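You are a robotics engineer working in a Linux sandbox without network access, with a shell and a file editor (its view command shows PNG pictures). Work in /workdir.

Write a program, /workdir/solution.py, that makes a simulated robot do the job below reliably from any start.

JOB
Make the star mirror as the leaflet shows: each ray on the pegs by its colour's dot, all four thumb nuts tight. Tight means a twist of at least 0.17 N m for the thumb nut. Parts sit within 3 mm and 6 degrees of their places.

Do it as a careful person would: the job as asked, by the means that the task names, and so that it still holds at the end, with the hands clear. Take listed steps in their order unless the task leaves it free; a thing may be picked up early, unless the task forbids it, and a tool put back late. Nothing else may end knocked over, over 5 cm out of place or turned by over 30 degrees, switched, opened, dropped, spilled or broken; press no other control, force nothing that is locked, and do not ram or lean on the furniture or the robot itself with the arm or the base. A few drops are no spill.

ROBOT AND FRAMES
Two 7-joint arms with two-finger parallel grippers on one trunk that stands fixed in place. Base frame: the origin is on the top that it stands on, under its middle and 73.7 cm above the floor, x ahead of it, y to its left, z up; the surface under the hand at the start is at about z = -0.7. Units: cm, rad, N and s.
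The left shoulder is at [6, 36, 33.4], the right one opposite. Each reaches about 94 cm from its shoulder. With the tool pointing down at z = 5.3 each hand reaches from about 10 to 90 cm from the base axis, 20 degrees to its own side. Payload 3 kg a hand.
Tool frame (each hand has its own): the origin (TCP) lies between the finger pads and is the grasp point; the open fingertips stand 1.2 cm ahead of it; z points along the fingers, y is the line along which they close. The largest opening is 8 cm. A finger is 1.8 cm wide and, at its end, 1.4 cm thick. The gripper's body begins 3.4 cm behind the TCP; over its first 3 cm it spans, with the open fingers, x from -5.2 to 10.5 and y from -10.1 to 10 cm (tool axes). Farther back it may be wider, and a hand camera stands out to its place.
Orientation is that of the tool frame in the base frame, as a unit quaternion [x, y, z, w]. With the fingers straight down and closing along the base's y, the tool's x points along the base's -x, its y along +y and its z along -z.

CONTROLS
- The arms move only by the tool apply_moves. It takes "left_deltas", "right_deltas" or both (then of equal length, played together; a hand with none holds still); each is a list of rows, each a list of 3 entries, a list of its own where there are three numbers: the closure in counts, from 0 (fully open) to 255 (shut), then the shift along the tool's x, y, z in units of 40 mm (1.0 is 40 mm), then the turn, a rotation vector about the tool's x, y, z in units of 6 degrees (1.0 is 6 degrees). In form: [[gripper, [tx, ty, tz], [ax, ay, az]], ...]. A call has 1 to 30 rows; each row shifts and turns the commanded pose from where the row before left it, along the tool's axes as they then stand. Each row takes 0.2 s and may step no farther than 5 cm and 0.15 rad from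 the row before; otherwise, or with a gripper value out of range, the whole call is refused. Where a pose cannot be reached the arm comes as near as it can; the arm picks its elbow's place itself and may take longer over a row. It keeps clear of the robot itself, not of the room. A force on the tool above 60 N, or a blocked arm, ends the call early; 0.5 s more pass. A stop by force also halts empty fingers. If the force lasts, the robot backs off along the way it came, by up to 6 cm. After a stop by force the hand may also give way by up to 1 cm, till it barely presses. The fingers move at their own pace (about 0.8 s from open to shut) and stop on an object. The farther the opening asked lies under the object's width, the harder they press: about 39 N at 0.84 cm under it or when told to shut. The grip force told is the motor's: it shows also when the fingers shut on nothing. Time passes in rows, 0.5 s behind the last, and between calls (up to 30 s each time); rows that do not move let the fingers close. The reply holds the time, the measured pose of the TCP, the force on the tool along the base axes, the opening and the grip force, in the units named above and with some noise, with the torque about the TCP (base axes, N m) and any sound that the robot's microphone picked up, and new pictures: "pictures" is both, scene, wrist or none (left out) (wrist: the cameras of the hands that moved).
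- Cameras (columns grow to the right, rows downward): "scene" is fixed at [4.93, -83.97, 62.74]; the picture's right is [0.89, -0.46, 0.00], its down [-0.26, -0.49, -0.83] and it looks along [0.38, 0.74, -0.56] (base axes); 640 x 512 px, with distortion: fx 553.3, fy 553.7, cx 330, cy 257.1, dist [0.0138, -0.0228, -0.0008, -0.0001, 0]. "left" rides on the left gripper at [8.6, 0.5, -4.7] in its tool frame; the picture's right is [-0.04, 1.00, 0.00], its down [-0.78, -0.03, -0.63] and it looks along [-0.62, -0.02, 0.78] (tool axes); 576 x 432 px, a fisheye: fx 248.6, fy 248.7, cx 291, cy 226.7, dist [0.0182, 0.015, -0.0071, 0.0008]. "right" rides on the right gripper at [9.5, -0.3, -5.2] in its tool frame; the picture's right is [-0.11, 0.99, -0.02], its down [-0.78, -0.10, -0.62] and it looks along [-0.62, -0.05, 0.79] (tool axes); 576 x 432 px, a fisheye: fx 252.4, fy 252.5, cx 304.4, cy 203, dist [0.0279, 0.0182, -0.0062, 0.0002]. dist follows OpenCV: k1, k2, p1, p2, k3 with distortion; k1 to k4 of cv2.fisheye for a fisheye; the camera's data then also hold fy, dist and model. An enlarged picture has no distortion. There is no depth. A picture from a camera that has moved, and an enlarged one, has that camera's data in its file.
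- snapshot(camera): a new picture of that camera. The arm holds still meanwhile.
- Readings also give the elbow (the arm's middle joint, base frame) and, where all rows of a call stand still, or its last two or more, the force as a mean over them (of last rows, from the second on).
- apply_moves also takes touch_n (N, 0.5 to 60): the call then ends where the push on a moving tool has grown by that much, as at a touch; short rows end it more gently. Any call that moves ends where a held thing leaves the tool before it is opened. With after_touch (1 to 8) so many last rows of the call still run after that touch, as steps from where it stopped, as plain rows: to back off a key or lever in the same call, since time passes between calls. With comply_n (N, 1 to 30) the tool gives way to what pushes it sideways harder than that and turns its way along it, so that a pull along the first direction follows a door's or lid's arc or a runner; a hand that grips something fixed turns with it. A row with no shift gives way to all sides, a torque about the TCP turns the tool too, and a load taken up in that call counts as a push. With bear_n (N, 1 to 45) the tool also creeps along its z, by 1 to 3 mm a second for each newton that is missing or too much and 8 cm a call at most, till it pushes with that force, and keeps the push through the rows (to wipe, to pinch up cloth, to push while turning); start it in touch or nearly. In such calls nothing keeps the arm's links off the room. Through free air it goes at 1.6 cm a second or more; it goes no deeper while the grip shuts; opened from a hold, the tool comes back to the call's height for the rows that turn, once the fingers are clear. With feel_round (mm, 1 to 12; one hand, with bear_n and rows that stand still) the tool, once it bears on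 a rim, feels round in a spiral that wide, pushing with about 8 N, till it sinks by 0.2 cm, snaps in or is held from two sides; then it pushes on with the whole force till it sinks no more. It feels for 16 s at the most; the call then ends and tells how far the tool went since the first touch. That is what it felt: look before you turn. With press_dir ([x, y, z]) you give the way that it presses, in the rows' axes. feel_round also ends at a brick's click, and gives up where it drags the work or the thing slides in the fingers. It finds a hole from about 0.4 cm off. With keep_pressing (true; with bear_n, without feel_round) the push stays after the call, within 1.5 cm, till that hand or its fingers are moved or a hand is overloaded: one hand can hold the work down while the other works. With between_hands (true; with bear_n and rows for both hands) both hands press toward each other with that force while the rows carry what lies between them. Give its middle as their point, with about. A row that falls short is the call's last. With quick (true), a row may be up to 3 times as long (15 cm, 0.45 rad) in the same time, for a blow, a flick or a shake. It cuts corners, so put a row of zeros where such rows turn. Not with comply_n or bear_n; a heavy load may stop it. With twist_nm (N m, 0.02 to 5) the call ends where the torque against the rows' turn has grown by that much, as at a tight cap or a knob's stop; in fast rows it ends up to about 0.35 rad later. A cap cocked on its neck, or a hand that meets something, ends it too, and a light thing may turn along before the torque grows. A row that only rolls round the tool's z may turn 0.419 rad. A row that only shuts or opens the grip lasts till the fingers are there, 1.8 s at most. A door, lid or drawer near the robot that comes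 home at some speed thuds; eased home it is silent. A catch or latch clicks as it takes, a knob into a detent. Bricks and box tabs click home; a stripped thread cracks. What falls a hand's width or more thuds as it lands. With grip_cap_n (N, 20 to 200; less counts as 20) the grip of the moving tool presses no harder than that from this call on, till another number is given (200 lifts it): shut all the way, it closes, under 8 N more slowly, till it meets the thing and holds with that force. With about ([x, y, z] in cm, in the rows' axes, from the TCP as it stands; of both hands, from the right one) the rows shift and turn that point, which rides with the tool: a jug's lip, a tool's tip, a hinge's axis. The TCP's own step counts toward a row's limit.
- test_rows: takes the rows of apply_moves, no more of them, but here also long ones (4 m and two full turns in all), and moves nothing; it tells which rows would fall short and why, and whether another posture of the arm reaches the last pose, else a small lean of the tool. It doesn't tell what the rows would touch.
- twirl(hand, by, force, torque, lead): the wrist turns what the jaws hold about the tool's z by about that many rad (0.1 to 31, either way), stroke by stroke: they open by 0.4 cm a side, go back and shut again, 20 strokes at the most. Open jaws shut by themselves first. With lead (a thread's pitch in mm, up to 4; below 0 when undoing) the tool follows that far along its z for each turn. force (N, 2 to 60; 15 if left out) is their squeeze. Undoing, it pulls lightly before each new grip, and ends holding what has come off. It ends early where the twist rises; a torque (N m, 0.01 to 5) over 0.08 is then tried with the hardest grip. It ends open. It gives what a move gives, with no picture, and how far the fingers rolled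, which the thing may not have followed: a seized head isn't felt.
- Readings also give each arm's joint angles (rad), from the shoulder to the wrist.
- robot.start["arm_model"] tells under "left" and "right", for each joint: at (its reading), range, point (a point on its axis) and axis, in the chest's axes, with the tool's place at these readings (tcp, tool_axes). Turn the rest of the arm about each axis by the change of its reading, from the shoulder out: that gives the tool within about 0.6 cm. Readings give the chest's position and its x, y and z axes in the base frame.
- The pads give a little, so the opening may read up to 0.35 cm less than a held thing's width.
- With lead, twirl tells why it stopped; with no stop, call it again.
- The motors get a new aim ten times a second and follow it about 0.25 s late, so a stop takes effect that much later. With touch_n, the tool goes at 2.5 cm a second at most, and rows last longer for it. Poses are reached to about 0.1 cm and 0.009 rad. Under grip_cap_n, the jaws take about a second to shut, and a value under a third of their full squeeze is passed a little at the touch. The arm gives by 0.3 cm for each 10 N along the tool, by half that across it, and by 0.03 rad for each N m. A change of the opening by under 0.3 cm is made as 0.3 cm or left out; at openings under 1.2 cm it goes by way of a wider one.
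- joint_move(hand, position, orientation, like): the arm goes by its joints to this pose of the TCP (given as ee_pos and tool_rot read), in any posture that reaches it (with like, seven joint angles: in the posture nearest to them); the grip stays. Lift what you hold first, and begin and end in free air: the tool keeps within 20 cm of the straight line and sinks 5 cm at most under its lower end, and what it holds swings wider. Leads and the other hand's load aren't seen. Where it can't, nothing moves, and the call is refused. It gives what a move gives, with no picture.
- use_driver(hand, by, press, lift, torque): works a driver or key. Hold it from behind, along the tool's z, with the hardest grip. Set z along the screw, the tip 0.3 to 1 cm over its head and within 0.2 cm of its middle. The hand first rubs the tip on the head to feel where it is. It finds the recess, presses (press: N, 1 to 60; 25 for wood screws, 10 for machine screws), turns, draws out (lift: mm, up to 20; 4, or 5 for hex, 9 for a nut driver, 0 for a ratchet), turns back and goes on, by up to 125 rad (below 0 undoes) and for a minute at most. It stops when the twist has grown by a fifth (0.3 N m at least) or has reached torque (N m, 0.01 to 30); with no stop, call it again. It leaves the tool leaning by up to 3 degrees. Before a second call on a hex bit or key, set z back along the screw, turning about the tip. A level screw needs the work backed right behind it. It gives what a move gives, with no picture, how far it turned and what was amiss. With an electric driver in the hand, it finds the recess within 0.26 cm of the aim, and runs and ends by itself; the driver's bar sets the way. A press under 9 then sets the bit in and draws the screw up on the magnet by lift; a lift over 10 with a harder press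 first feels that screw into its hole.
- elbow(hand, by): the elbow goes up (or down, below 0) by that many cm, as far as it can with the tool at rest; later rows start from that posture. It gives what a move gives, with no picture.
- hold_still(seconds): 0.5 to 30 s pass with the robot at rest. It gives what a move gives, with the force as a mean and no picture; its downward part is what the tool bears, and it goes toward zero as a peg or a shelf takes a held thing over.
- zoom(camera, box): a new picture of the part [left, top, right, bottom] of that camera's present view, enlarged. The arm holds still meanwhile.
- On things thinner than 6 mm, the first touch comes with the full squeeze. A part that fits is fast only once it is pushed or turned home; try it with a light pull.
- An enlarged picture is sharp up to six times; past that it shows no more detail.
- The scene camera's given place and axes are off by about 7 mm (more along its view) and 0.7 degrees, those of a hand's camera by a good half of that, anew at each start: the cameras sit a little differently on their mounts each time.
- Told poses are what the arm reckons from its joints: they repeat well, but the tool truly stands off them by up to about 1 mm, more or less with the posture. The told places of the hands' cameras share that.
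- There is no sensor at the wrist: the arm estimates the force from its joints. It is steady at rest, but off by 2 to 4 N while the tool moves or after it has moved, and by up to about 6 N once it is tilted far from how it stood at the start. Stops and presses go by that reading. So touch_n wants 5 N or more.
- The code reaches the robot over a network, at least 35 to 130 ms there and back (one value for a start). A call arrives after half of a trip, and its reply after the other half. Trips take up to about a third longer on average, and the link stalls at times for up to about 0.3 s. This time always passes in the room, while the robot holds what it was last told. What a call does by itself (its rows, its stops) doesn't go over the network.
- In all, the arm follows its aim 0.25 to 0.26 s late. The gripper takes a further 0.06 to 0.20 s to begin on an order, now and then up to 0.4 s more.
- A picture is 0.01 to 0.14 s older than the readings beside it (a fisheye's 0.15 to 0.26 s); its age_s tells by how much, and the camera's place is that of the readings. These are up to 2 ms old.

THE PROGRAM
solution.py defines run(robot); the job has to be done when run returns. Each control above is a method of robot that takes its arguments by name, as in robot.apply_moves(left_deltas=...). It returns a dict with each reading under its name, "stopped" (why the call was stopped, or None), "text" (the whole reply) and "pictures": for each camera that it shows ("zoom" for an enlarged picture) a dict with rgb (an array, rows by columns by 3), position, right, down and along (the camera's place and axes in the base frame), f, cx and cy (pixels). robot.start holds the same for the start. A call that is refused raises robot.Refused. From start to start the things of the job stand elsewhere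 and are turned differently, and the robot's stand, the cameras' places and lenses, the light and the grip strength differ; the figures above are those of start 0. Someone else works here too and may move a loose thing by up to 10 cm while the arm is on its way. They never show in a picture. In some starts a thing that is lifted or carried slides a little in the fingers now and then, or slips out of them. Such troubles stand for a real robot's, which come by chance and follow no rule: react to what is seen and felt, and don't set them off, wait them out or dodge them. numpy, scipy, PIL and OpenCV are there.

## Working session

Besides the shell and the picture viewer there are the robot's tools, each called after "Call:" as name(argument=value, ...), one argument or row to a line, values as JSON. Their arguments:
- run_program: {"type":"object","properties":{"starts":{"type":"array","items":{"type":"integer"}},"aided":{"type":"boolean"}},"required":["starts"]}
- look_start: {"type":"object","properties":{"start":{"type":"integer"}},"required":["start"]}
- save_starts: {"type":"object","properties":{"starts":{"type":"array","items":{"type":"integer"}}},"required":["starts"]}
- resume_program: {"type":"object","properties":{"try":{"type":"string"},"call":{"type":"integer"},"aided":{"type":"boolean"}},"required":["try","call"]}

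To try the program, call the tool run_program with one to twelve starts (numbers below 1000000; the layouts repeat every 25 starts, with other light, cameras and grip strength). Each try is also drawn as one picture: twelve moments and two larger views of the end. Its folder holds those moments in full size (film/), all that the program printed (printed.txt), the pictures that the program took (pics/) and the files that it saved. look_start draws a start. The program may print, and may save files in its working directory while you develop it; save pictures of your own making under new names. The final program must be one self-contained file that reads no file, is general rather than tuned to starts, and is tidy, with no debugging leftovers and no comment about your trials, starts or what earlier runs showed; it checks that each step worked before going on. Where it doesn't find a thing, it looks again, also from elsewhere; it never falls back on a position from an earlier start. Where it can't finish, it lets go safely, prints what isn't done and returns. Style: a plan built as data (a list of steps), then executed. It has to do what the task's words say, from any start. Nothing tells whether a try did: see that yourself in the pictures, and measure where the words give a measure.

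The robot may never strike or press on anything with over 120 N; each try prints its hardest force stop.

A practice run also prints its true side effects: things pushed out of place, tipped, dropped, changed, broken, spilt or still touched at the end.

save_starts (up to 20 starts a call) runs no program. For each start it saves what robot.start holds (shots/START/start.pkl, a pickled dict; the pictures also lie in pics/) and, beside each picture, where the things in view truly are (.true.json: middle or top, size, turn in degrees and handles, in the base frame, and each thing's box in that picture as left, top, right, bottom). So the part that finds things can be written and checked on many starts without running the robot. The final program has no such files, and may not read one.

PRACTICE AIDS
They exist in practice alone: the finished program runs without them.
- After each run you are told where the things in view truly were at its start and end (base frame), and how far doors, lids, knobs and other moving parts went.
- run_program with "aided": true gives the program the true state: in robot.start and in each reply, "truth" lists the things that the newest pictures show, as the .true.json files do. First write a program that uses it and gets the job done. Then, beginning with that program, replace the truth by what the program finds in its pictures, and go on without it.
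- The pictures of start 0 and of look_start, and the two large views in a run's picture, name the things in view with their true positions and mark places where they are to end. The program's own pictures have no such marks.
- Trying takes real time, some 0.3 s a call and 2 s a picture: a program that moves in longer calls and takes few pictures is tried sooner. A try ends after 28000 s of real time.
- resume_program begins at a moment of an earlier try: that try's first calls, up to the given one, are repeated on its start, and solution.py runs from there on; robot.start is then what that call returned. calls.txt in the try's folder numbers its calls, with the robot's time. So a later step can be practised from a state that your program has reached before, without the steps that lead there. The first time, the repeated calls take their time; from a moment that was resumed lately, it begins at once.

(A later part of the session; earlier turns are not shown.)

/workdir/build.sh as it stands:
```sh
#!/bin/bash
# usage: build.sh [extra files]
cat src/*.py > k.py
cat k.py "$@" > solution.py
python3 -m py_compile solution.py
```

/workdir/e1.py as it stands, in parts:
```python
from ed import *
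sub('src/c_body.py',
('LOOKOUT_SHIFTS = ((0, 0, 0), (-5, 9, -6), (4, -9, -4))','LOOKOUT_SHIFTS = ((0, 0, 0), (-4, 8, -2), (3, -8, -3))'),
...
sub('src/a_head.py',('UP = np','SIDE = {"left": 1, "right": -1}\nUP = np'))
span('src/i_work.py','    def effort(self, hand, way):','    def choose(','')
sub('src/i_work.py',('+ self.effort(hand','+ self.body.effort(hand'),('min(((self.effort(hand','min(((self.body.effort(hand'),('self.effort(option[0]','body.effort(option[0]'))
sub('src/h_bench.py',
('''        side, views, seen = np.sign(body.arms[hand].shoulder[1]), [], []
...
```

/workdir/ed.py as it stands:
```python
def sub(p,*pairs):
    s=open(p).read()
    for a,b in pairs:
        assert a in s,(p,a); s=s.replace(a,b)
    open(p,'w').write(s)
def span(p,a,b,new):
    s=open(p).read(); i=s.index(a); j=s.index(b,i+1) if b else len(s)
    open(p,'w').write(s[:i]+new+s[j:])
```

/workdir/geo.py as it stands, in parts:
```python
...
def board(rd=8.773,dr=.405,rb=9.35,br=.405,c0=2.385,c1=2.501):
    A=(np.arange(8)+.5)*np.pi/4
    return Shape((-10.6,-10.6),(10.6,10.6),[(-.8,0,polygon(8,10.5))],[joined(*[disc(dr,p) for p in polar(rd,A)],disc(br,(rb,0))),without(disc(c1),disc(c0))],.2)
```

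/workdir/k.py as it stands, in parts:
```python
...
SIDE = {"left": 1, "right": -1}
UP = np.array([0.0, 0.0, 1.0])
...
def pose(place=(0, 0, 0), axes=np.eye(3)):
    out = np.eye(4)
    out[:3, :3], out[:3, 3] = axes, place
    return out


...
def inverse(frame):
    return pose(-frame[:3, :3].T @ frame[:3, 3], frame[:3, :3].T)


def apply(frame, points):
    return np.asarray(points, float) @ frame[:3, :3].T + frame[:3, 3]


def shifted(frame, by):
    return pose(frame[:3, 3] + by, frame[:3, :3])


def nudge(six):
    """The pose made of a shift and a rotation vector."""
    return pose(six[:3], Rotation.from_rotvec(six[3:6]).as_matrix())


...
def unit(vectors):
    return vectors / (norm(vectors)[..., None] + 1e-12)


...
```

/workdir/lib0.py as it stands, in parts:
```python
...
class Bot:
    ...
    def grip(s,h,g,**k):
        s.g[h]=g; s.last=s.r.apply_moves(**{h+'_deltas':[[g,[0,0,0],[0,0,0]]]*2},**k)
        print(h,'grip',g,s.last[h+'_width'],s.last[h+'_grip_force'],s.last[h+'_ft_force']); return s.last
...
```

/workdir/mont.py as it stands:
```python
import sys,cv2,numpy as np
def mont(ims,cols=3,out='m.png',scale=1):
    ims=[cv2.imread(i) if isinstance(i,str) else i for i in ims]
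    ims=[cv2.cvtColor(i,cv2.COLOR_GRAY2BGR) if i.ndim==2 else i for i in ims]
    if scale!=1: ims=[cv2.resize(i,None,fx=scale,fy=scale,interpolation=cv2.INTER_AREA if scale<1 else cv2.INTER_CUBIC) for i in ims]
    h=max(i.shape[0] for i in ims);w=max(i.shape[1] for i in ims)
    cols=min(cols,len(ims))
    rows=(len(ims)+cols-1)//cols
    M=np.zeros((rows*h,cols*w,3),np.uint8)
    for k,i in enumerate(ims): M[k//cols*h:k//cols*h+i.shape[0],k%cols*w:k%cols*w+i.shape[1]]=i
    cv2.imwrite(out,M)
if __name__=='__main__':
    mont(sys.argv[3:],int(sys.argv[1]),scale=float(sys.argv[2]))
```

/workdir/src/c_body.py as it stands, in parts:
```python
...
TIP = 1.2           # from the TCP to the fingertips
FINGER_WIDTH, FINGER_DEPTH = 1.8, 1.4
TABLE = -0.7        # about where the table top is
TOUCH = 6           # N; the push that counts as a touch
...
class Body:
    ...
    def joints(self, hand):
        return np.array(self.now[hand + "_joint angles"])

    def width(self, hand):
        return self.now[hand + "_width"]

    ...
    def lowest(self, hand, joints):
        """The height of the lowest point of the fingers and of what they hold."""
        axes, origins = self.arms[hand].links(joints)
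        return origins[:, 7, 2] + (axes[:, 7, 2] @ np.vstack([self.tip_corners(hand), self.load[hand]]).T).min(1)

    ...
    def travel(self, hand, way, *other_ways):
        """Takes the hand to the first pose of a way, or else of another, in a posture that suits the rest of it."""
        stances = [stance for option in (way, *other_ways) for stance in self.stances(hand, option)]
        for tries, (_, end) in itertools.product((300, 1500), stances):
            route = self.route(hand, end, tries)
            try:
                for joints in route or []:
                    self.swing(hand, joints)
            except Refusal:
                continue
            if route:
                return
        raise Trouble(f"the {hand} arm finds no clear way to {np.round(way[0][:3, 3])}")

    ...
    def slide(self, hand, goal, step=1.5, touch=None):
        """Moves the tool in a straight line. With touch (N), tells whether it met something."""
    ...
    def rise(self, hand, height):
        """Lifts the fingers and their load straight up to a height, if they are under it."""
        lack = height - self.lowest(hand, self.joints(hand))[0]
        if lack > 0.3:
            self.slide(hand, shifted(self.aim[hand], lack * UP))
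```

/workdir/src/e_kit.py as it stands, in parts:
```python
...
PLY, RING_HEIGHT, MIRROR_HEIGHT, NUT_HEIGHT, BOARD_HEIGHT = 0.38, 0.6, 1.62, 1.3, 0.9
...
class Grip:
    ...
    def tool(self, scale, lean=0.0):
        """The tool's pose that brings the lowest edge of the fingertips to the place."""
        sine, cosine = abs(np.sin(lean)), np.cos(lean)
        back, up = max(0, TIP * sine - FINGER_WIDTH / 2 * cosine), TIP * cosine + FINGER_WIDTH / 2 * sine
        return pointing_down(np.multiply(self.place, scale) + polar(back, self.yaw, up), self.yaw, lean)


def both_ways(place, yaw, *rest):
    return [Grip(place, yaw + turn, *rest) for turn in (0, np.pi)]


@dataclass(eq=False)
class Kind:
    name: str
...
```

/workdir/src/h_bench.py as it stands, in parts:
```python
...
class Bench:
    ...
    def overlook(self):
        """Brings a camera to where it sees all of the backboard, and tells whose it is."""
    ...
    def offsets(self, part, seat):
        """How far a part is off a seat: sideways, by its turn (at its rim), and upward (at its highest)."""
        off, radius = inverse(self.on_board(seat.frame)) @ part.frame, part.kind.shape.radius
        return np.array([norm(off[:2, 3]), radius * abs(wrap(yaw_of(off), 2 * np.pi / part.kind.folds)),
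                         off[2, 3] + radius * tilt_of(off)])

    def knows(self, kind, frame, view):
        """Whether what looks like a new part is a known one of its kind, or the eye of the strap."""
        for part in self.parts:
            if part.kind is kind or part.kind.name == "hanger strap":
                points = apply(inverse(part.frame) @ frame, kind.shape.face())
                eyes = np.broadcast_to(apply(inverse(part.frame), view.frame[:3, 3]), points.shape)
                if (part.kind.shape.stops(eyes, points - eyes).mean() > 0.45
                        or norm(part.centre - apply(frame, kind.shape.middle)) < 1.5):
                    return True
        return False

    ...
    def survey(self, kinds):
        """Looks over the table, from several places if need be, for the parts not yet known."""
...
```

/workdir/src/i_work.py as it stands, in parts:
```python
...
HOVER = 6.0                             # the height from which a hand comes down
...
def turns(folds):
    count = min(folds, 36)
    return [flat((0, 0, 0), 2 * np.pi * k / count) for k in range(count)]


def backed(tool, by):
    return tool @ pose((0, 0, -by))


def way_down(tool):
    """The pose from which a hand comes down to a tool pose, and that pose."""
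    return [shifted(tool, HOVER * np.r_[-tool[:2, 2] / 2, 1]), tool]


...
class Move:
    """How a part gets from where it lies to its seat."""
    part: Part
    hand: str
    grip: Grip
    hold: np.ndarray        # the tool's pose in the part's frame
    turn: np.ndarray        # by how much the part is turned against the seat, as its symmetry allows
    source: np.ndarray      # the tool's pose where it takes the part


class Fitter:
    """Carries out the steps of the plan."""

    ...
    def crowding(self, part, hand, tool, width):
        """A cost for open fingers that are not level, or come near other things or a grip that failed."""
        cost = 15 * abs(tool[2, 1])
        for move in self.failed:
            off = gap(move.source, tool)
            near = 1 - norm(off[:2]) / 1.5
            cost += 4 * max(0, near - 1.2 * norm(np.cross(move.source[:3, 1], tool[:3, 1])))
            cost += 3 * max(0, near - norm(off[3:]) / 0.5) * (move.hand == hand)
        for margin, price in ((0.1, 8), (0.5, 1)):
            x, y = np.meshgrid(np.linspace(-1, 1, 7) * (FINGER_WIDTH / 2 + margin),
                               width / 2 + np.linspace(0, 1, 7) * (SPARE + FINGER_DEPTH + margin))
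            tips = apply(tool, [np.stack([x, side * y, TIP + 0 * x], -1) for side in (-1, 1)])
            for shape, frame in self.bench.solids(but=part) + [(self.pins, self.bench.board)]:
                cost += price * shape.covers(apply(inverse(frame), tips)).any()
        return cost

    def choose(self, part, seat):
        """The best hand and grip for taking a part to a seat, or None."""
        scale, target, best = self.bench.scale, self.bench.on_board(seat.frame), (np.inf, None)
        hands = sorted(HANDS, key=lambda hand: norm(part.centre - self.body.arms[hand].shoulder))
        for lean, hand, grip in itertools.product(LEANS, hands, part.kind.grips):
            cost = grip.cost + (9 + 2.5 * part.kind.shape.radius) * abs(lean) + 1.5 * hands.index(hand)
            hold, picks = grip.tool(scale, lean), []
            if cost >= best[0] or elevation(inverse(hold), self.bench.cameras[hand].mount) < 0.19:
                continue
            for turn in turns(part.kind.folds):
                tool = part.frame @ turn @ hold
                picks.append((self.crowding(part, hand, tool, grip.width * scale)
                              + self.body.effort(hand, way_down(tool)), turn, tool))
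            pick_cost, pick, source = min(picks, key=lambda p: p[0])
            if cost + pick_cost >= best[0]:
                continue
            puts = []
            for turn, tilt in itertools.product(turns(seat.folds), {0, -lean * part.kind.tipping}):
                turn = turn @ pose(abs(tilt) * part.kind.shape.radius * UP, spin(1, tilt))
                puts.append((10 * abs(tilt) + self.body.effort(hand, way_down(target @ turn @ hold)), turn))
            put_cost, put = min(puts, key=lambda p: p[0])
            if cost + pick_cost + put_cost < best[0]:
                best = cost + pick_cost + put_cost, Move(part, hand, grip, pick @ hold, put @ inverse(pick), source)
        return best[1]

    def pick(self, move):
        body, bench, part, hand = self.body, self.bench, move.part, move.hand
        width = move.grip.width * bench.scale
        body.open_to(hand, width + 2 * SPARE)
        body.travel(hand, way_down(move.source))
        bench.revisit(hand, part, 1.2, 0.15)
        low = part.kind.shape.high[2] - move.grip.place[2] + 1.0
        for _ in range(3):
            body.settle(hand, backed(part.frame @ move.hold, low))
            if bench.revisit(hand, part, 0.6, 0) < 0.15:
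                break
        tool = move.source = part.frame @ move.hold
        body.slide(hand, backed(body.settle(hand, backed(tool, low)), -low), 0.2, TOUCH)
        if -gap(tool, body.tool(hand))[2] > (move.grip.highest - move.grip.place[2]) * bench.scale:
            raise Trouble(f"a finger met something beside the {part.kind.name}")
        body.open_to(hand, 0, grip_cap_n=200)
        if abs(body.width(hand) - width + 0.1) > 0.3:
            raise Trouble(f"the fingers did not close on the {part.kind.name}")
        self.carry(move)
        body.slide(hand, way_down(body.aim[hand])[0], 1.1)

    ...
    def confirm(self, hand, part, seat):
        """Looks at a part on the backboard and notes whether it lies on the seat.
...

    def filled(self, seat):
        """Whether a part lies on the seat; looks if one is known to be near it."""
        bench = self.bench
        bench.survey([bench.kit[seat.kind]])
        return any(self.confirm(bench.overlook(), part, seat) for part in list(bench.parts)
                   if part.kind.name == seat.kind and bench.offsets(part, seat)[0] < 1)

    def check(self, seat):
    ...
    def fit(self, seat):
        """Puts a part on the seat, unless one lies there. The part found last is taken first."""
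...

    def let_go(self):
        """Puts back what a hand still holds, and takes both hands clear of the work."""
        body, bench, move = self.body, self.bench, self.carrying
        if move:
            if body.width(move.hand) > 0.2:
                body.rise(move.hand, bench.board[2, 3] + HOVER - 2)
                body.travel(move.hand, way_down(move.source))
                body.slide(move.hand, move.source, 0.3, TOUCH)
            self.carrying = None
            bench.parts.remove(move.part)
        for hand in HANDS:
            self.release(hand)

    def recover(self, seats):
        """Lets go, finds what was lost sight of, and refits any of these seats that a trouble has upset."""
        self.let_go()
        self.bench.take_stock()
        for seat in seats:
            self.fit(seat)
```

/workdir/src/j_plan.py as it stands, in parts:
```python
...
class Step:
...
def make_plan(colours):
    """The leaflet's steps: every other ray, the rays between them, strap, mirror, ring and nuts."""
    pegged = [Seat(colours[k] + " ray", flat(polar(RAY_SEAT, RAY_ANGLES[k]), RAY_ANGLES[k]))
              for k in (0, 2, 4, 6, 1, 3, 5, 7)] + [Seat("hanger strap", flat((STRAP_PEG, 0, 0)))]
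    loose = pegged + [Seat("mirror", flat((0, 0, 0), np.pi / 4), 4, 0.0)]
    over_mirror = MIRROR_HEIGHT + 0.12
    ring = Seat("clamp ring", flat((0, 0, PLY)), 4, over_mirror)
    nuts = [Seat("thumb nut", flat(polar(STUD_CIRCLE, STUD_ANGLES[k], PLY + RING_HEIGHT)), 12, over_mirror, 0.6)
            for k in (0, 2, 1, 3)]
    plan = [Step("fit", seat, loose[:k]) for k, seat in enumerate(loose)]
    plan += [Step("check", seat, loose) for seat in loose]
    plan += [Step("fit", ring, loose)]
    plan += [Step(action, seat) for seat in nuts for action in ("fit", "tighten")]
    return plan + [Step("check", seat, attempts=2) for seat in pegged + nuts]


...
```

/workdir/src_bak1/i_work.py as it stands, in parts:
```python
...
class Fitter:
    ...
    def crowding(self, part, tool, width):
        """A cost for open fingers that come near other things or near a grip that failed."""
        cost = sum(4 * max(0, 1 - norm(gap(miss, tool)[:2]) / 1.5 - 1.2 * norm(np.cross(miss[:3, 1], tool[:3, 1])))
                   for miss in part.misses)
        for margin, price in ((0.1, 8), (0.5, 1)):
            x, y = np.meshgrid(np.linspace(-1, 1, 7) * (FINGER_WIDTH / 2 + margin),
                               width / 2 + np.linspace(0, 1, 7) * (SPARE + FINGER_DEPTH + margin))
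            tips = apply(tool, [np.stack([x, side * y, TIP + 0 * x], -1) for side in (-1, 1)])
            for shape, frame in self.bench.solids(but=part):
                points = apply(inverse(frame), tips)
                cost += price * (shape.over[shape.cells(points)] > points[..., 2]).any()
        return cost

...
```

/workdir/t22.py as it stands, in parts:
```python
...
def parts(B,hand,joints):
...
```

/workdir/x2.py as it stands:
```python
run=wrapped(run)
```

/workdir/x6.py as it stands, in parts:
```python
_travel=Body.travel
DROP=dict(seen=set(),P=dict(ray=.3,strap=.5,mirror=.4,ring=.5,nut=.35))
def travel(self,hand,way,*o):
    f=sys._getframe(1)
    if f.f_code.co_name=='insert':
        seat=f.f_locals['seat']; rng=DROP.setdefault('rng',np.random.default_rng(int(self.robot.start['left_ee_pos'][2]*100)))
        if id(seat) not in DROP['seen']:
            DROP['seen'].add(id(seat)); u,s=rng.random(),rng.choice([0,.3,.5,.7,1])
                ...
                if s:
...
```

```bash
cd /workdir && sed -n 500,646p runs/047_start310/log.txt | cut -c1-165 | grep -v "survey\|!!" | head -90
```

```text
  offsets [ 0.01  0.02 -0.01]
 confirm  right clamp ring<32.73 24.09 1.46 y5.3 t0.0> clamp ring -> True
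fit  thumb nut at 0 @716 #605
 choose  thumb nut<31.69 66.80 -0.47 y12.5 t18.3> thumb nut at 0 -> {left thumb nut<31.69 66.80 -0.47 y12.5 t18.3> <0.00 0.00 1.72 y-105.0 t0.0>}
 pick  {left thumb nut<31.69 66.80 -0.47 y12.5 t18.3> <0.00 0.00 1.72 y-105.0 t0.0>} @721 #607
  locate #611 thumb nut <31.69 66.80 -0.47 y12.5 t18.3> -> S0.91<31.71 66.95 -0.46 y13.0 t17.4> d [ 0.05  0.13  0.06  0.81 -0.16  0.5 ] 0.1s
  locate #614 thumb nut <31.71 66.95 -0.46 y13.0 t17.4> -> S0.92<31.70 66.94 -0.47 y13.0 t17.4> d [-0.01 -0.01 -0.01  0.03  0.01 -0.07] 0.1s
  closed 2.19 49.60 [-0.2  0.3  1.4] <31.66 67.44 1.12 y-91.9 t17.3> [-0.87 -0.04  0.48  0.19]
 insert  {left thumb nut<31.70 66.94 -0.47 y13.0 t17.4> <0.00 0.00 1.72 y-105.0 t0.0>} thumb nut at 0 @736 #618
  locate #620 thumb nut <31.65 67.80 5.54 y13.1 t17.7> -> S0.91<31.66 67.81 5.59 y13.2 t17.8> d [ 0.   -0.01  0.05 -0.09  0.38  0.27] 0.1s
  ODD DROP thumb nut at 0 0.00 <31.60 68.33 7.18 y-91.9 t17.7>
  closed 0.00 37.50 [ 0.  -1.   1.1] <31.60 68.33 7.17 y-91.9 t17.7> [-0.84 -0.1   0.38  0.27]
Trouble: the held thing left the tool
recover  [] @740 #622
  locate #632 thumb nut <29.74 66.16 0.30 y5.3 t0.0> -> S0.54<30.18 66.35 -0.88 y18.0 t10.5> d [ 0.45  0.16 -1.18 -4.28 -9.52 12.17] 1.1s
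  locate #633 thumb nut <40.87 51.52 0.30 y5.3 t0.0> -> S0.39<41.13 51.17 0.67 y-10.0 t20.3> d [  0.23  -0.37   0.37 -14.36 -14.27 -16.87] 1.1s
  locate #634 thumb nut <39.08 60.70 0.30 y5.3 t0.0> -> S0.41<38.91 60.82 -0.26 y31.6 t34.7> d [-0.15  0.14 -0.57  4.09 34.46 21.86] 1.0s
  locate #636 thumb nut <32.32 28.62 1.50 y5.3 t0.0> -> S0.36<31.84 29.77 3.07 y-8.0 t27.3> d [ -0.37   1.18   1.57  27.07   2.82 -14.41] 1.1s
  locate #639 thumb nut <29.75 66.11 0.30 y5.3 t0.0> -> S0.51<30.09 66.31 -0.66 y16.7 t8.1> d [ 0.36  0.17 -0.96 -1.88 -7.82 11.07] 1.0s
  locate #640 thumb nut <40.87 51.48 0.30 y5.3 t0.0> -> S0.40<40.16 51.58 -0.12 y-10.1 t34.4> d [ -0.7    0.17  -0.42   4.33  34.09 -14.79] 1.0s
  locate #641 thumb nut <39.17 60.76 0.30 y24.5 t0.0> -> S0.38<37.27 59.99 2.62 y16.6 t37.6> d [-2.05  0.08  2.32  2.57 37.31 -7.54] 1.0s
  locate #644 thumb nut <19.92 49.57 -0.40 y5.3 t0.0> -> S0.38<20.68 49.53 -0.85 y-12.5 t36.1> d [  0.74  -0.11  -0.45   1.79 -35.98 -14.84] 1.0s
  locate #645 thumb nut <27.02 50.23 -0.40 y5.3 t0.0> -> S0.37<26.51 50.11 -1.03 y-13.7 t30.5> d [ -0.53  -0.07  -0.63  -5.    29.99 -15.93] 0.9s
  locate #654 thumb nut <31.48 27.61 1.50 y24.5 t0.0> -> S0.36<31.46 27.27 1.62 y36.2 t20.0> d [ -0.16  -0.3    0.12 -13.32 -14.78   9.79] 1.1s
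  locate #655 thumb nut <36.08 26.07 1.50 y5.3 t0.0> -> S0.33<36.19 26.32 1.13 y-1.3 t1.7> d [ 0.12  0.24 -0.37  1.13  1.3  -6.58] 1.1s
  locate #670 thumb nut <29.77 65.85 0.30 y-13.8 t0.0> -> S0.67<29.98 66.18 -0.32 y14.9 t24.9> d [  0.12   0.37  -0.62 -23.57  -8.52  27.57] 1.0s
fit  thumb nut at 0 @774 #670
 choose  thumb nut<29.98 66.18 -0.32 y14.9 t24.9> thumb nut at 0 -> {left thumb nut<29.98 66.18 -0.32 y14.9 t24.9> <0.00 0.00 1.86 y-75.0 t10.0>}
 pick  {left thumb nut<29.98 66.18 -0.32 y14.9 t24.9> <0.00 0.00 1.86 y-75.0 t10.0>} @780 #672
  locate #676 thumb nut <29.98 66.18 -0.32 y14.9 t24.9> -> S0.59<29.61 66.25 -0.37 y0.1 t42.6> d [ -0.35   0.16   0.04 -15.55  18.65  -5.5 ] 0.6s
  locate #679 thumb nut <29.61 66.25 -0.37 y0.1 t42.6> -> S0.55<29.56 66.18 -0.29 y-1.9 t48.6> d [-0.06 -0.1   0.01 -4.76  4.5   1.67] 0.3s
    #682 apply_moves stopped in row 4 (left hand): the force on the tool changed by as much as was asked; the commanded p  <30.34 68.40 1.96 y-65.3 t40.4>
Trouble: a finger met something beside the thumb nut
recover  [] @793 #682
fit  thumb nut at 0 @794 #683
 choose  thumb nut<29.56 66.18 -0.29 y-1.9 t48.6> thumb nut at 0 -> {left thumb nut<29.56 66.18 -0.29 y-1.9 t48.6> <0.00 0.00 2.01 y75.0 t30.0>}
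 pick  {left thumb nut<29.56 66.18 -0.29 y-1.9 t48.6> <0.00 0.00 2.01 y75.0 t30.0>} @798 #684
  locate #687 thumb nut <29.56 66.18 -0.29 y-1.9 t48.6> -> S0.69<29.31 66.72 -0.55 y-14.5 t28.9> d [-0.19  0.6   0.17 30.63 12.3  -6.27] 0.6s
  locate #690 thumb nut <29.31 66.72 -0.55 y-14.5 t28.9> -> S0.49<29.22 66.67 -0.27 y-18.6 t40.3> d [-0.17 -0.15  0.19  5.22 16.07  1.46] 0.4s
Trouble: the thumb nut is not seen where it was expected
recover  [] @808 #690
  locate #698 thumb nut <29.72 66.36 0.30 y-13.8 t0.0> -> S0.53<30.04 65.92 -0.22 y12.4 t25.4> d [  0.41  -0.36  -0.52 -22.78 -11.28  24.41] 0.9s
  locate #699 thumb nut <40.87 51.52 0.30 y5.3 t0.0> -> S0.41<41.02 51.14 0.79 y-7.1 t19.3> d [  0.11  -0.39   0.49 -15.47 -11.53 -13.87] 0.9s
  locate #700 thumb nut <39.08 60.70 0.30 y5.3 t0.0> -> S0.40<37.78 60.26 1.33 y-7.7 t34.3> d [-1.33 -0.31  1.03 -7.19 33.44 -9.42] 0.9s
  locate #702 thumb nut <32.33 28.52 1.50 y5.3 t0.0> -> S0.37<32.95 28.07 -0.45 y-13.3 t28.0> d [  0.58  -0.51  -1.96  27.56  -4.72 -18.07] 0.9s
  locate #703 thumb nut <32.46 24.90 1.50 y5.3 t0.0> -> S0.40<31.10 24.38 2.79 y11.9 t29.8> d [ -1.4   -0.39   1.29 -12.73  26.84   9.1 ] 1.0s
  locate #706 thumb nut <29.75 66.11 0.30 y5.3 t0.0> -> S0.53<30.09 66.00 -0.45 y14.4 t25.2> d [  0.33  -0.14  -0.75 -24.16  -6.74   7.82] 1.0s
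  locate #707 thumb nut <40.87 51.48 0.30 y5.3 t0.0> -> S0.39<40.85 51.33 -0.56 y22.4 t34.5> d [-0.04 -0.14 -0.86 -0.92 34.37 15.16] 0.9s
  locate #708 thumb nut <39.17 60.76 0.30 y24.5 t0.0> -> S0.41<37.76 60.80 1.22 y55.0 t40.4> d [-1.27  0.62  0.92 34.35 21.58 24.96] 1.0s
  locate #711 thumb nut <27.02 50.23 -0.40 y5.3 t0.0> -> S0.36<26.55 50.08 -0.99 y-11.6 t24.4> d [ -0.49  -0.11  -0.6   -4.42  23.91 -15.02] 1.0s
  locate #712 thumb nut <19.92 49.57 -0.40 y5.3 t0.0> -> S0.36<19.22 49.41 -0.91 y-15.2 t36.9> d [ -0.72  -0.09  -0.51  -6.24  36.31 -15.8 ] 1.0s
  locate #721 thumb nut <31.37 27.60 1.50 y24.5 t0.0> -> S0.35<31.53 27.92 1.15 y36.0 t19.6> d [  0.27   0.22  -0.36 -12.55 -14.9    9.72] 1.1s
  locate #722 thumb nut <35.98 26.06 1.50 y5.3 t0.0> -> S0.32<35.56 24.82 2.44 y3.4 t9.4> d [-0.54 -1.2   0.94  1.83  9.16 -2.02] 1.1s
  locate #737 thumb nut <29.78 65.74 0.30 y-13.8 t0.0> -> S0.66<30.01 66.24 -0.41 y15.4 t24.6> d [  0.11   0.53  -0.71 -23.33  -8.3   28.14] 1.0s
fit  thumb nut at 0 @841 #737
 choose  thumb nut<30.01 66.24 -0.41 y15.4 t24.6> thumb nut at 0 -> {left thumb nut<30.01 66.24 -0.41 y15.4 t24.6> <0.00 0.00 1.86 y-75.0 t10.0>}
 pick  {left thumb nut<30.01 66.24 -0.41 y15.4 t24.6> <0.00 0.00 1.86 y-75.0 t10.0>} @847 #739
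  locate #743 thumb nut <30.01 66.24 -0.41 y15.4 t24.6> -> S0.58<29.62 66.26 -0.40 y0.8 t42.9> d [ -0.37   0.1    0.07 -15.56  19.51  -4.72] 0.6s
  locate #746 thumb nut <29.62 66.26 -0.40 y0.8 t42.9> -> S0.51<29.48 66.21 -0.34 y-2.5 t48.7> d [-0.15 -0.05 -0.02 -4.38  4.83  0.22] 0.4s
Trouble: the thumb nut is not seen where it was expected
recover  [] @856 #746
  locate #754 thumb nut <29.74 66.16 0.30 y5.3 t0.0> -> S0.53<30.22 66.34 -0.93 y17.0 t11.7> d [  0.5    0.14  -1.24  -5.74 -10.19  10.97] 0.9s
  locate #755 thumb nut <40.87 51.52 0.30 y5.3 t0.0> -> S0.43<41.06 51.47 -1.09 y-10.7 t16.5> d [  0.19  -0.07  -1.39  -2.17  16.27 -15.23] 0.9s
  locate #756 thumb nut <39.08 60.70 0.30 y5.3 t0.0> -> S0.43<38.52 60.79 0.55 y-7.3 t25.0> d [ -0.54   0.15   0.25   5.15  24.39 -12.95] 0.9s
  locate #758 thumb nut <32.46 24.90 1.50 y5.3 t0.0> -> S0.41<31.26 24.37 2.36 y15.0 t25.0> d [-1.24 -0.42  0.86 -7.44 23.75 10.65] 0.9s
  locate #759 thumb nut <32.32 28.62 1.50 y5.3 t0.0> -> S0.33<31.82 28.06 0.77 y-1.5 t5.2> d [-0.55 -0.52 -0.73 -3.34  3.97 -6.68] 1.0s
  locate #762 thumb nut <29.75 66.11 0.30 y5.3 t0.0> -> S0.53<30.21 66.17 -0.86 y14.1 t22.0> d [  0.46   0.02  -1.16 -20.4   -7.92   7.42] 1.0s
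  locate #763 thumb nut <40.97 51.49 0.30 y5.3 t0.0> -> S0.38<40.42 51.55 -0.67 y-13.9 t32.0> d [ -0.54   0.11  -0.97   1.38  31.93 -17.54] 1.0s
  locate #764 thumb nut <39.17 60.76 0.30 y24.5 t0.0> -> S0.41<38.05 60.53 1.68 y26.0 t26.1> d [-1.11  0.25  1.38 15.57 20.78 -1.42] 1.0s
  locate #767 thumb nut <27.02 50.23 -0.40 y5.3 t0.0> -> S0.36<26.56 50.11 -1.04 y-12.3 t27.5> d [ -0.48  -0.07  -0.64  -4.57  27.07 -15.2 ] 0.9s
  locate #776 thumb nut <31.48 27.61 1.50 y24.5 t0.0> -> S0.37<31.67 27.27 1.69 y32.4 t17.4> d [  0.03  -0.39   0.19 -14.58  -9.34   6.73] 1.0s
  locate #777 thumb nut <35.98 26.06 1.50 y5.3 t0.0> -> S0.33<35.42 24.66 2.62 y8.8 t13.3> d [-0.69 -1.34  1.12  4.73 12.39  2.9 ] 1.0s
  locate #785 thumb nut <30.72 29.51 -0.40 y-13.8 t0.0> -> S0.35<31.89 29.56 -0.09 y-28.4 t20.8> d [  1.12   0.32   0.31   5.58 -19.95 -12.99] 1.0s
  locate #793 thumb nut <29.77 65.85 0.30 y-13.8 t0.0> -> S0.67<30.02 66.23 -0.39 y15.6 t24.6> d [  0.15   0.44  -0.69 -23.25  -8.4   28.29] 0.9s
fit  thumb nut at 0 @889 #793
 choose  thumb nut<30.02 66.23 -0.39 y15.6 t24.6> thumb nut at 0 -> {left thumb nut<30.02 66.23 -0.39 y15.6 t24.6> <0.00 0.00 1.86 y-105.0 t10.0>}
 pick  {left thumb nut<30.02 66.23 -0.39 y15.6 t24.6> <0.00 0.00 1.86 y-105.0 t10.0>} @895 #795
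  locate #799 thumb nut <30.02 66.23 -0.39 y15.6 t24.6> -> S0.60<29.96 66.32 -0.37 y16.8 t35.1> d [ -0.04   0.08   0.06 -10.51   1.43   2.27] 0.6s
  locate #802 thumb nut <29.96 66.32 -0.37 y16.8 t35.1> -> S0.59<29.98 66.38 -0.40 y17.2 t34.4> d [ 0.04  0.06  0.01  0.72 -1.71 -0.69] 0.3s
    #805 apply_moves stopped in row 9 (left hand): the force on the tool changed by as much as was asked; the commanded p  <29.65 67.48 1.34 y-89.6 t24.9>
  closed 2.09 48.80 [-0.8 -0.2  4. ] <29.60 67.53 1.42 y-89.5 t24.9> [-1.05  0.05  0.68 -0.03]
 insert  {left thumb nut<29.98 66.38 -0.40 y17.2 t34.4> <0.00 0.00 1.86 y-105.0 t10.0>} thumb nut at 0 @911 #807
  locate #809 thumb nut <29.41 67.56 5.86 y17.1 t34.2> -> S0.63<29.43 67.65 5.59 y12.3 t21.5> d [ 0.04  0.21 -0.19 13.61 -3.38 -7.1 ] 0.7s
  board #812 0.87 [ 0.05 -0.05 -0.02  0.03] 
  locate #815 thumb nut <36.93 24.40 4.80 y125.2 t0.3> -> S0.58<36.88 24.45 4.83 y129.1 t1.2> d [ 0.07  0.01  0.03 -0.31 -1.17  3.91] 0.8s
    #817 apply_moves stopped in row 11 (left hand): the force on the tool changed by as much as was asked; the commanded   <36.73 24.38 5.37 y23.6 t4.4>
  board #820 0.87 [ 0.02 -0.03  0.01 -0.01] 
  locate #823 thumb nut <37.03 24.40 4.79 y125.4 t0.1> -> S0.57<37.06 24.46 4.80 y128.1 t1.7> d [ 0.03 -0.06  0.01 -0.71 -1.62  2.7 ] 0.7s
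    #825 apply_moves stopped in row 12 (left hand): the force on the tool changed by as much as was asked; the commanded   <36.73 24.28 5.38 y21.0 t4.4>
  board #828 0.86 [-0.02  0.   -0.01  0.02] 
```

```bash
cd /workdir && D=runs/047_start310; python mont.py 4 0.55 $D/v0670.jpg $D/v0676.jpg $D/v0679.jpg $D/v0687.jpg $D/v0690.jpg $D/v0802.jpg $D/v0809.jpg $D/v0815.jpg
```

```text
(no output)
```

View /workdir/m.png

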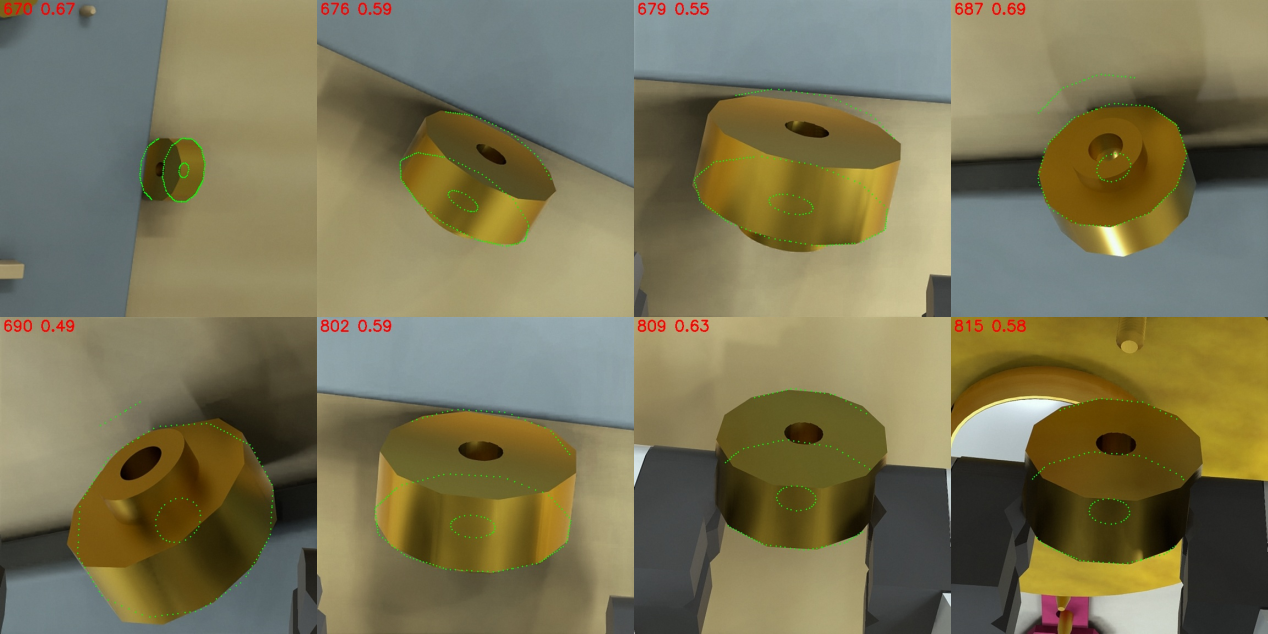

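```bash
cd /workdir && python - <<'E'
from ed import *
sub('src/e_kit.py',("""self.yaw, up), self.yaw, lean)
""","""self.yaw, up), self.yaw, lean)

    def levelled(self, tool):
        \"\"\"A tool pose on a tilted part, rolled back as far as it takes to keep the lower finger off the ground.\"\"\"
        roll, most = np.arcsin(tool[2, 1]), max(self.place[2], 0) / (self.width / 2 + FINGER_DEPTH)
        turn = (roll - np.clip(roll, -most, most)) * unit(np.cross(UP, tool[:3, 1]))
        tips = pose(apply(tool, TIP * UP))
        return tips @ nudge(np.r_[0, 0, 0, turn]) @ inverse(tips) @ tool
"""))
sub('src/c_body.py',("""        \"\"\"Takes the hand to the first pose of a way, or else of another, in a posture that suits the rest of it.\"\"\"
""","""        \"\"\"Takes the hand to the first pose of a way, or else of another, in a posture that suits the rest of it.\"\"\"
"""))
sub('src/i_work.py',
("""    source: np.ndarray      # the tool's pose where it takes the part
""","""    source: np.ndarray      # the tool's pose where it takes the part

    def grasp(self):
        return self.grip.levelled(self.part.frame @ self.hold)
"""),
("""\"\"\"A cost for open fingers that are not level, or come near other things or a grip that failed.\"\"\"
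        cost = 15 * abs(tool[2, 1])
""","""\"\"\"A cost for open fingers that come near other things or near a grip that failed.\"\"\"
        cost = 0
"""),
("""                tool = part.frame @ turn @ hold
                picks.append((self.crowding(part, hand, tool, grip.width * scale)
""","""                square = part.frame @ turn @ hold
                tool = grip.levelled(square)
                picks.append((15 * abs(square[2, 1]) + self.crowding(part, hand, tool, grip.width * scale)
"""),
("backed(part.frame @ move.hold, low)","backed(move.grasp(), low)"),
("move.source = part.frame @ move.hold","move.source = move.grasp()"),
("""    def filled(self, seat):
        \"\"\"Whether a part lies on the seat; looks if one is known to be near it.\"\"\"
        bench = self.bench
        bench.survey([bench.kit[seat.kind]])
        return any(self.confirm(bench.overlook(), part, seat) for part in list(bench.parts)
                   if part.kind.name == seat.kind and bench.offsets(part, seat)[0] < 1)
""","""    def filled(self, seat):
        \"\"\"Whether a part lies on the seat; looks if one is known to be near it.\"\"\"
        bench = self.bench
        bench.survey([bench.kit[seat.kind]])
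        return any(self.confirm(bench.overlook(), part, seat) for part in bench.near(seat))
"""),
("""    def let_go(self):
""","""    def set_down(self, move):
        \"\"\"Lowers a held part where it was taken, or else on a free corner of the mat, or else where the hand is.\"\"\"
        body, bench, hand = self.body, self.bench, move.hand
        goals = [move.source] + [bench.board @ pose((-13, side * 13, -BOARD_HEIGHT)) @ turn @ move.hold
                                 for side in (SIDE[hand], -SIDE[hand]) for turn in turns(4)]
        body.rise(hand, bench.board[2, 3] + HOVER - 2)
        for goal in goals:
            with suppress(Trouble):
                body.travel(hand, way_down(goal))
                break
        else:
            goal = shifted(body.aim[hand], (TABLE - body.lowest(hand, body.joints(hand))[0]) * UP)
        body.slide(hand, goal, 0.3, TOUCH)

    def let_go(self):
"""),
("""        body, bench, move = self.body, self.bench, self.carrying
        if move:
            if body.width(move.hand) > 0.2:
                body.rise(move.hand, bench.board[2, 3] + HOVER - 2)
                body.travel(move.hand, way_down(move.source))
                body.slide(move.hand, move.source, 0.3, TOUCH)
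            self.carrying = None
            bench.parts.remove(move.part)
""","""        move = self.carrying
        if move:
            if self.body.width(move.hand) > 0.2:
                self.set_down(move)
            self.carrying = None
            self.bench.parts.remove(move.part)
"""),
("""and refits any of these seats that a trouble has upset.\"\"\"
""","""and refits what was knocked off these seats.

        A part that is only tilted there waits for its second turn in the plan, as a fallen one may lie under it.
        \"\"\"
"""),
("""        for seat in seats:
            self.fit(seat)
""","""        for seat in seats:
            if not self.filled(seat) and not self.bench.near(seat):
                self.fit(seat)
"""))
sub('src/h_bench.py',("""    def knows(self""","""    def near(self, seat):
        return [part for part in self.parts if part.kind.name == seat.kind and self.offsets(part, seat)[0] < 1]

    def knows(self"""))
sub('src/j_plan.py',("""    plan += [Step("check", seat, loose) for seat in loose]
    plan += [Step("fit", ring, loose)]
""","""    plan += [Step("fit", seat, loose) for seat in loose + [ring]]
"""),
("""strap, mirror, ring and nuts.\"\"\"
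""","""strap, mirror, ring and nuts.

    The loose parts have a second turn before the ring covers them, in case one was upset meanwhile.
    \"\"\"
"""))
E
sed -n 305,395p runs/047_start302/log.txt | grep -v "survey\|!!\|board\|confirm" | cut -c1-150 | sed -n '1,3p;22,40p'; D=runs/047_start302; python mont.py 2 0.8 $D/film/11_976s.png runs/047_start314/film/11*.png
```

```text
Trouble: the held thing left the tool
recover  [teal ray at 22.5 teal ray at 112.5 teal ray at 202.5 teal ray at 292.5 pink ray at 67.5 pink ray at 157.5 pink ray at 247.5 pink ray at 337.
  locate #465 mirror <33.38 -14.80 0.37 y-3.1 t0.0> -> S0.81<33.35 -14.60 0.83 y-3.1 t12.8> d [-0.04  0.2   0.46 12.77 -0.15  0.  ] 0.1s
 fit  pink ray at 247.5 @580 #475
   locate #476 pink ray <32.65 -8.86 1.18 y-116.1 t0.0> -> S0.82<32.66 -8.87 1.97 y-118.3 t17.1> d [ 0.01  0.01  0.8  -9.5  14.12 -0.98] 0.1s
   offsets [0.02 0.23 2.46]
  choose  pink ray<32.66 -8.87 1.97 y-118.3 t17.1> pink ray at 247.5 -> {left pink ray<32.66 -8.87 1.97 y-118.3 t17.1> <0.24 0.00 0.96 y180.0 t0.0>}
  pick  {left pink ray<32.66 -8.87 1.97 y-118.3 t17.1> <0.24 0.00 0.96 y180.0 t0.0>} @585 #478
   locate #484 pink ray <32.66 -8.87 1.97 y-118.3 t17.1> -> S0.86<32.73 -8.82 1.95 y-117.9 t16.9> d [-0.06  0.05 -0.04  0.07 -0.18  0.41] 0.1s
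   locate #488 pink ray <32.73 -8.82 1.95 y-117.9 t16.9> -> S0.86<32.73 -8.81 2.00 y-117.9 t17.3> d [-0.02 -0.01  0.05 -0.43  0.11 -0.01] 0.1s
   closed 1.21 68.00 [ 1.5 -1.6  1.4] <32.76 -9.35 2.89 y62.1 t17.2> [ 1.06 -0.   -0.14 -0.86]
  insert  {left pink ray<32.73 -8.81 2.00 y-117.9 t17.3> <0.24 0.00 0.96 y180.0 t0.0>} pink ray at 247.5 @605 #494
   locate #496 pink ray <32.91 -9.69 8.01 y-117.9 t17.4> -> S0.83<32.87 -9.70 7.90 y-117.0 t15.5> d [ 0.06 -0.01 -0.1   0.7  -1.77  0.61] 0.1s
   locate #502 pink ray <32.71 -8.76 3.46 y-115.9 t0.1> -> S0.86<32.73 -8.77 3.47 y-116.0 t0.3> d [ 0.    0.02  0.01  0.12  0.06 -0.1 ] 0.1s
     #504 apply_moves stopped in row 16 (left hand): the force on the tool changed by as much as was asked; the commanded   <32.62 -9.02 2.86 y63.3 t1
   locate #510 pink ray <32.72 -8.71 3.49 y-115.7 t0.1> -> S0.87<32.66 -8.67 3.51 y-115.8 t0.2> d [-0.01 -0.07  0.02  0.2  -0.17 -0.03] 0.1s
     #512 apply_moves stopped in row 16 (left hand): the force on the tool changed by as much as was asked; the commanded   <32.62 -8.94 2.85 y63.7 t1
   locate #518 pink ray <32.80 -8.70 3.51 y-115.9 t0.3> -> S0.86<32.81 -8.73 3.50 y-116.0 t0.4> d [ 0.02  0.02 -0.01  0.52 -0.49 -0.07] 0.1s
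     #521 apply_moves stopped in row 16 (left hand): the force on the tool changed by as much as was asked; the commanded   <32.70 -9.00 2.84 y63.6 t1
   locate #527 pink ray <32.75 -8.45 3.50 y-115.6 t0.1> -> S0.86<32.79 -8.44 3.52 y-115.7 t0.7> d [-0.03  0.03  0.02  0.19 -0.71 -0.13] 0.1s
     #530 apply_moves stopped in row 16 (left hand): the force on the tool changed by as much as was asked; the commanded   <32.70 -8.95 2.83 y64.0 t1
   locate #536 pink ray <32.72 -8.45 3.46 y-115.9 t0.1> -> S0.87<32.68 -8.47 3.47 y-115.8 t0.7> d [ 0.03 -0.02  0.01  0.16 -0.76  0.09] 0.1s
```

View /workdir/m.png

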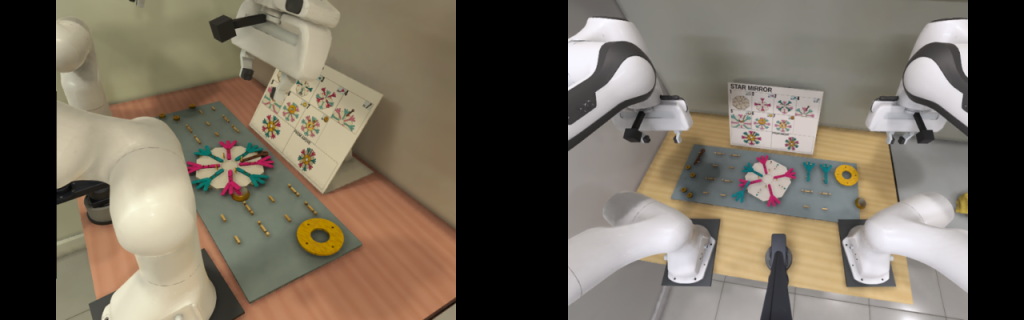

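```bash
cd /workdir && for f in $(grep -l "DROP thumb" runs/*/log.txt); do echo $f $(grep -c "DROP thumb" $f) $(grep -h "assembled\|Not done" $f | cut -c1-12); done; ./build.sh dev.py x6.py x2.py && python -c "import solution"
```

```text
runs/032_start102/log.txt 1 The star mir
runs/032_start104/log.txt 2 The star mir
runs/047_start303/log.txt 2 The star mir
runs/047_start310/log.txt 1 Not done:
```

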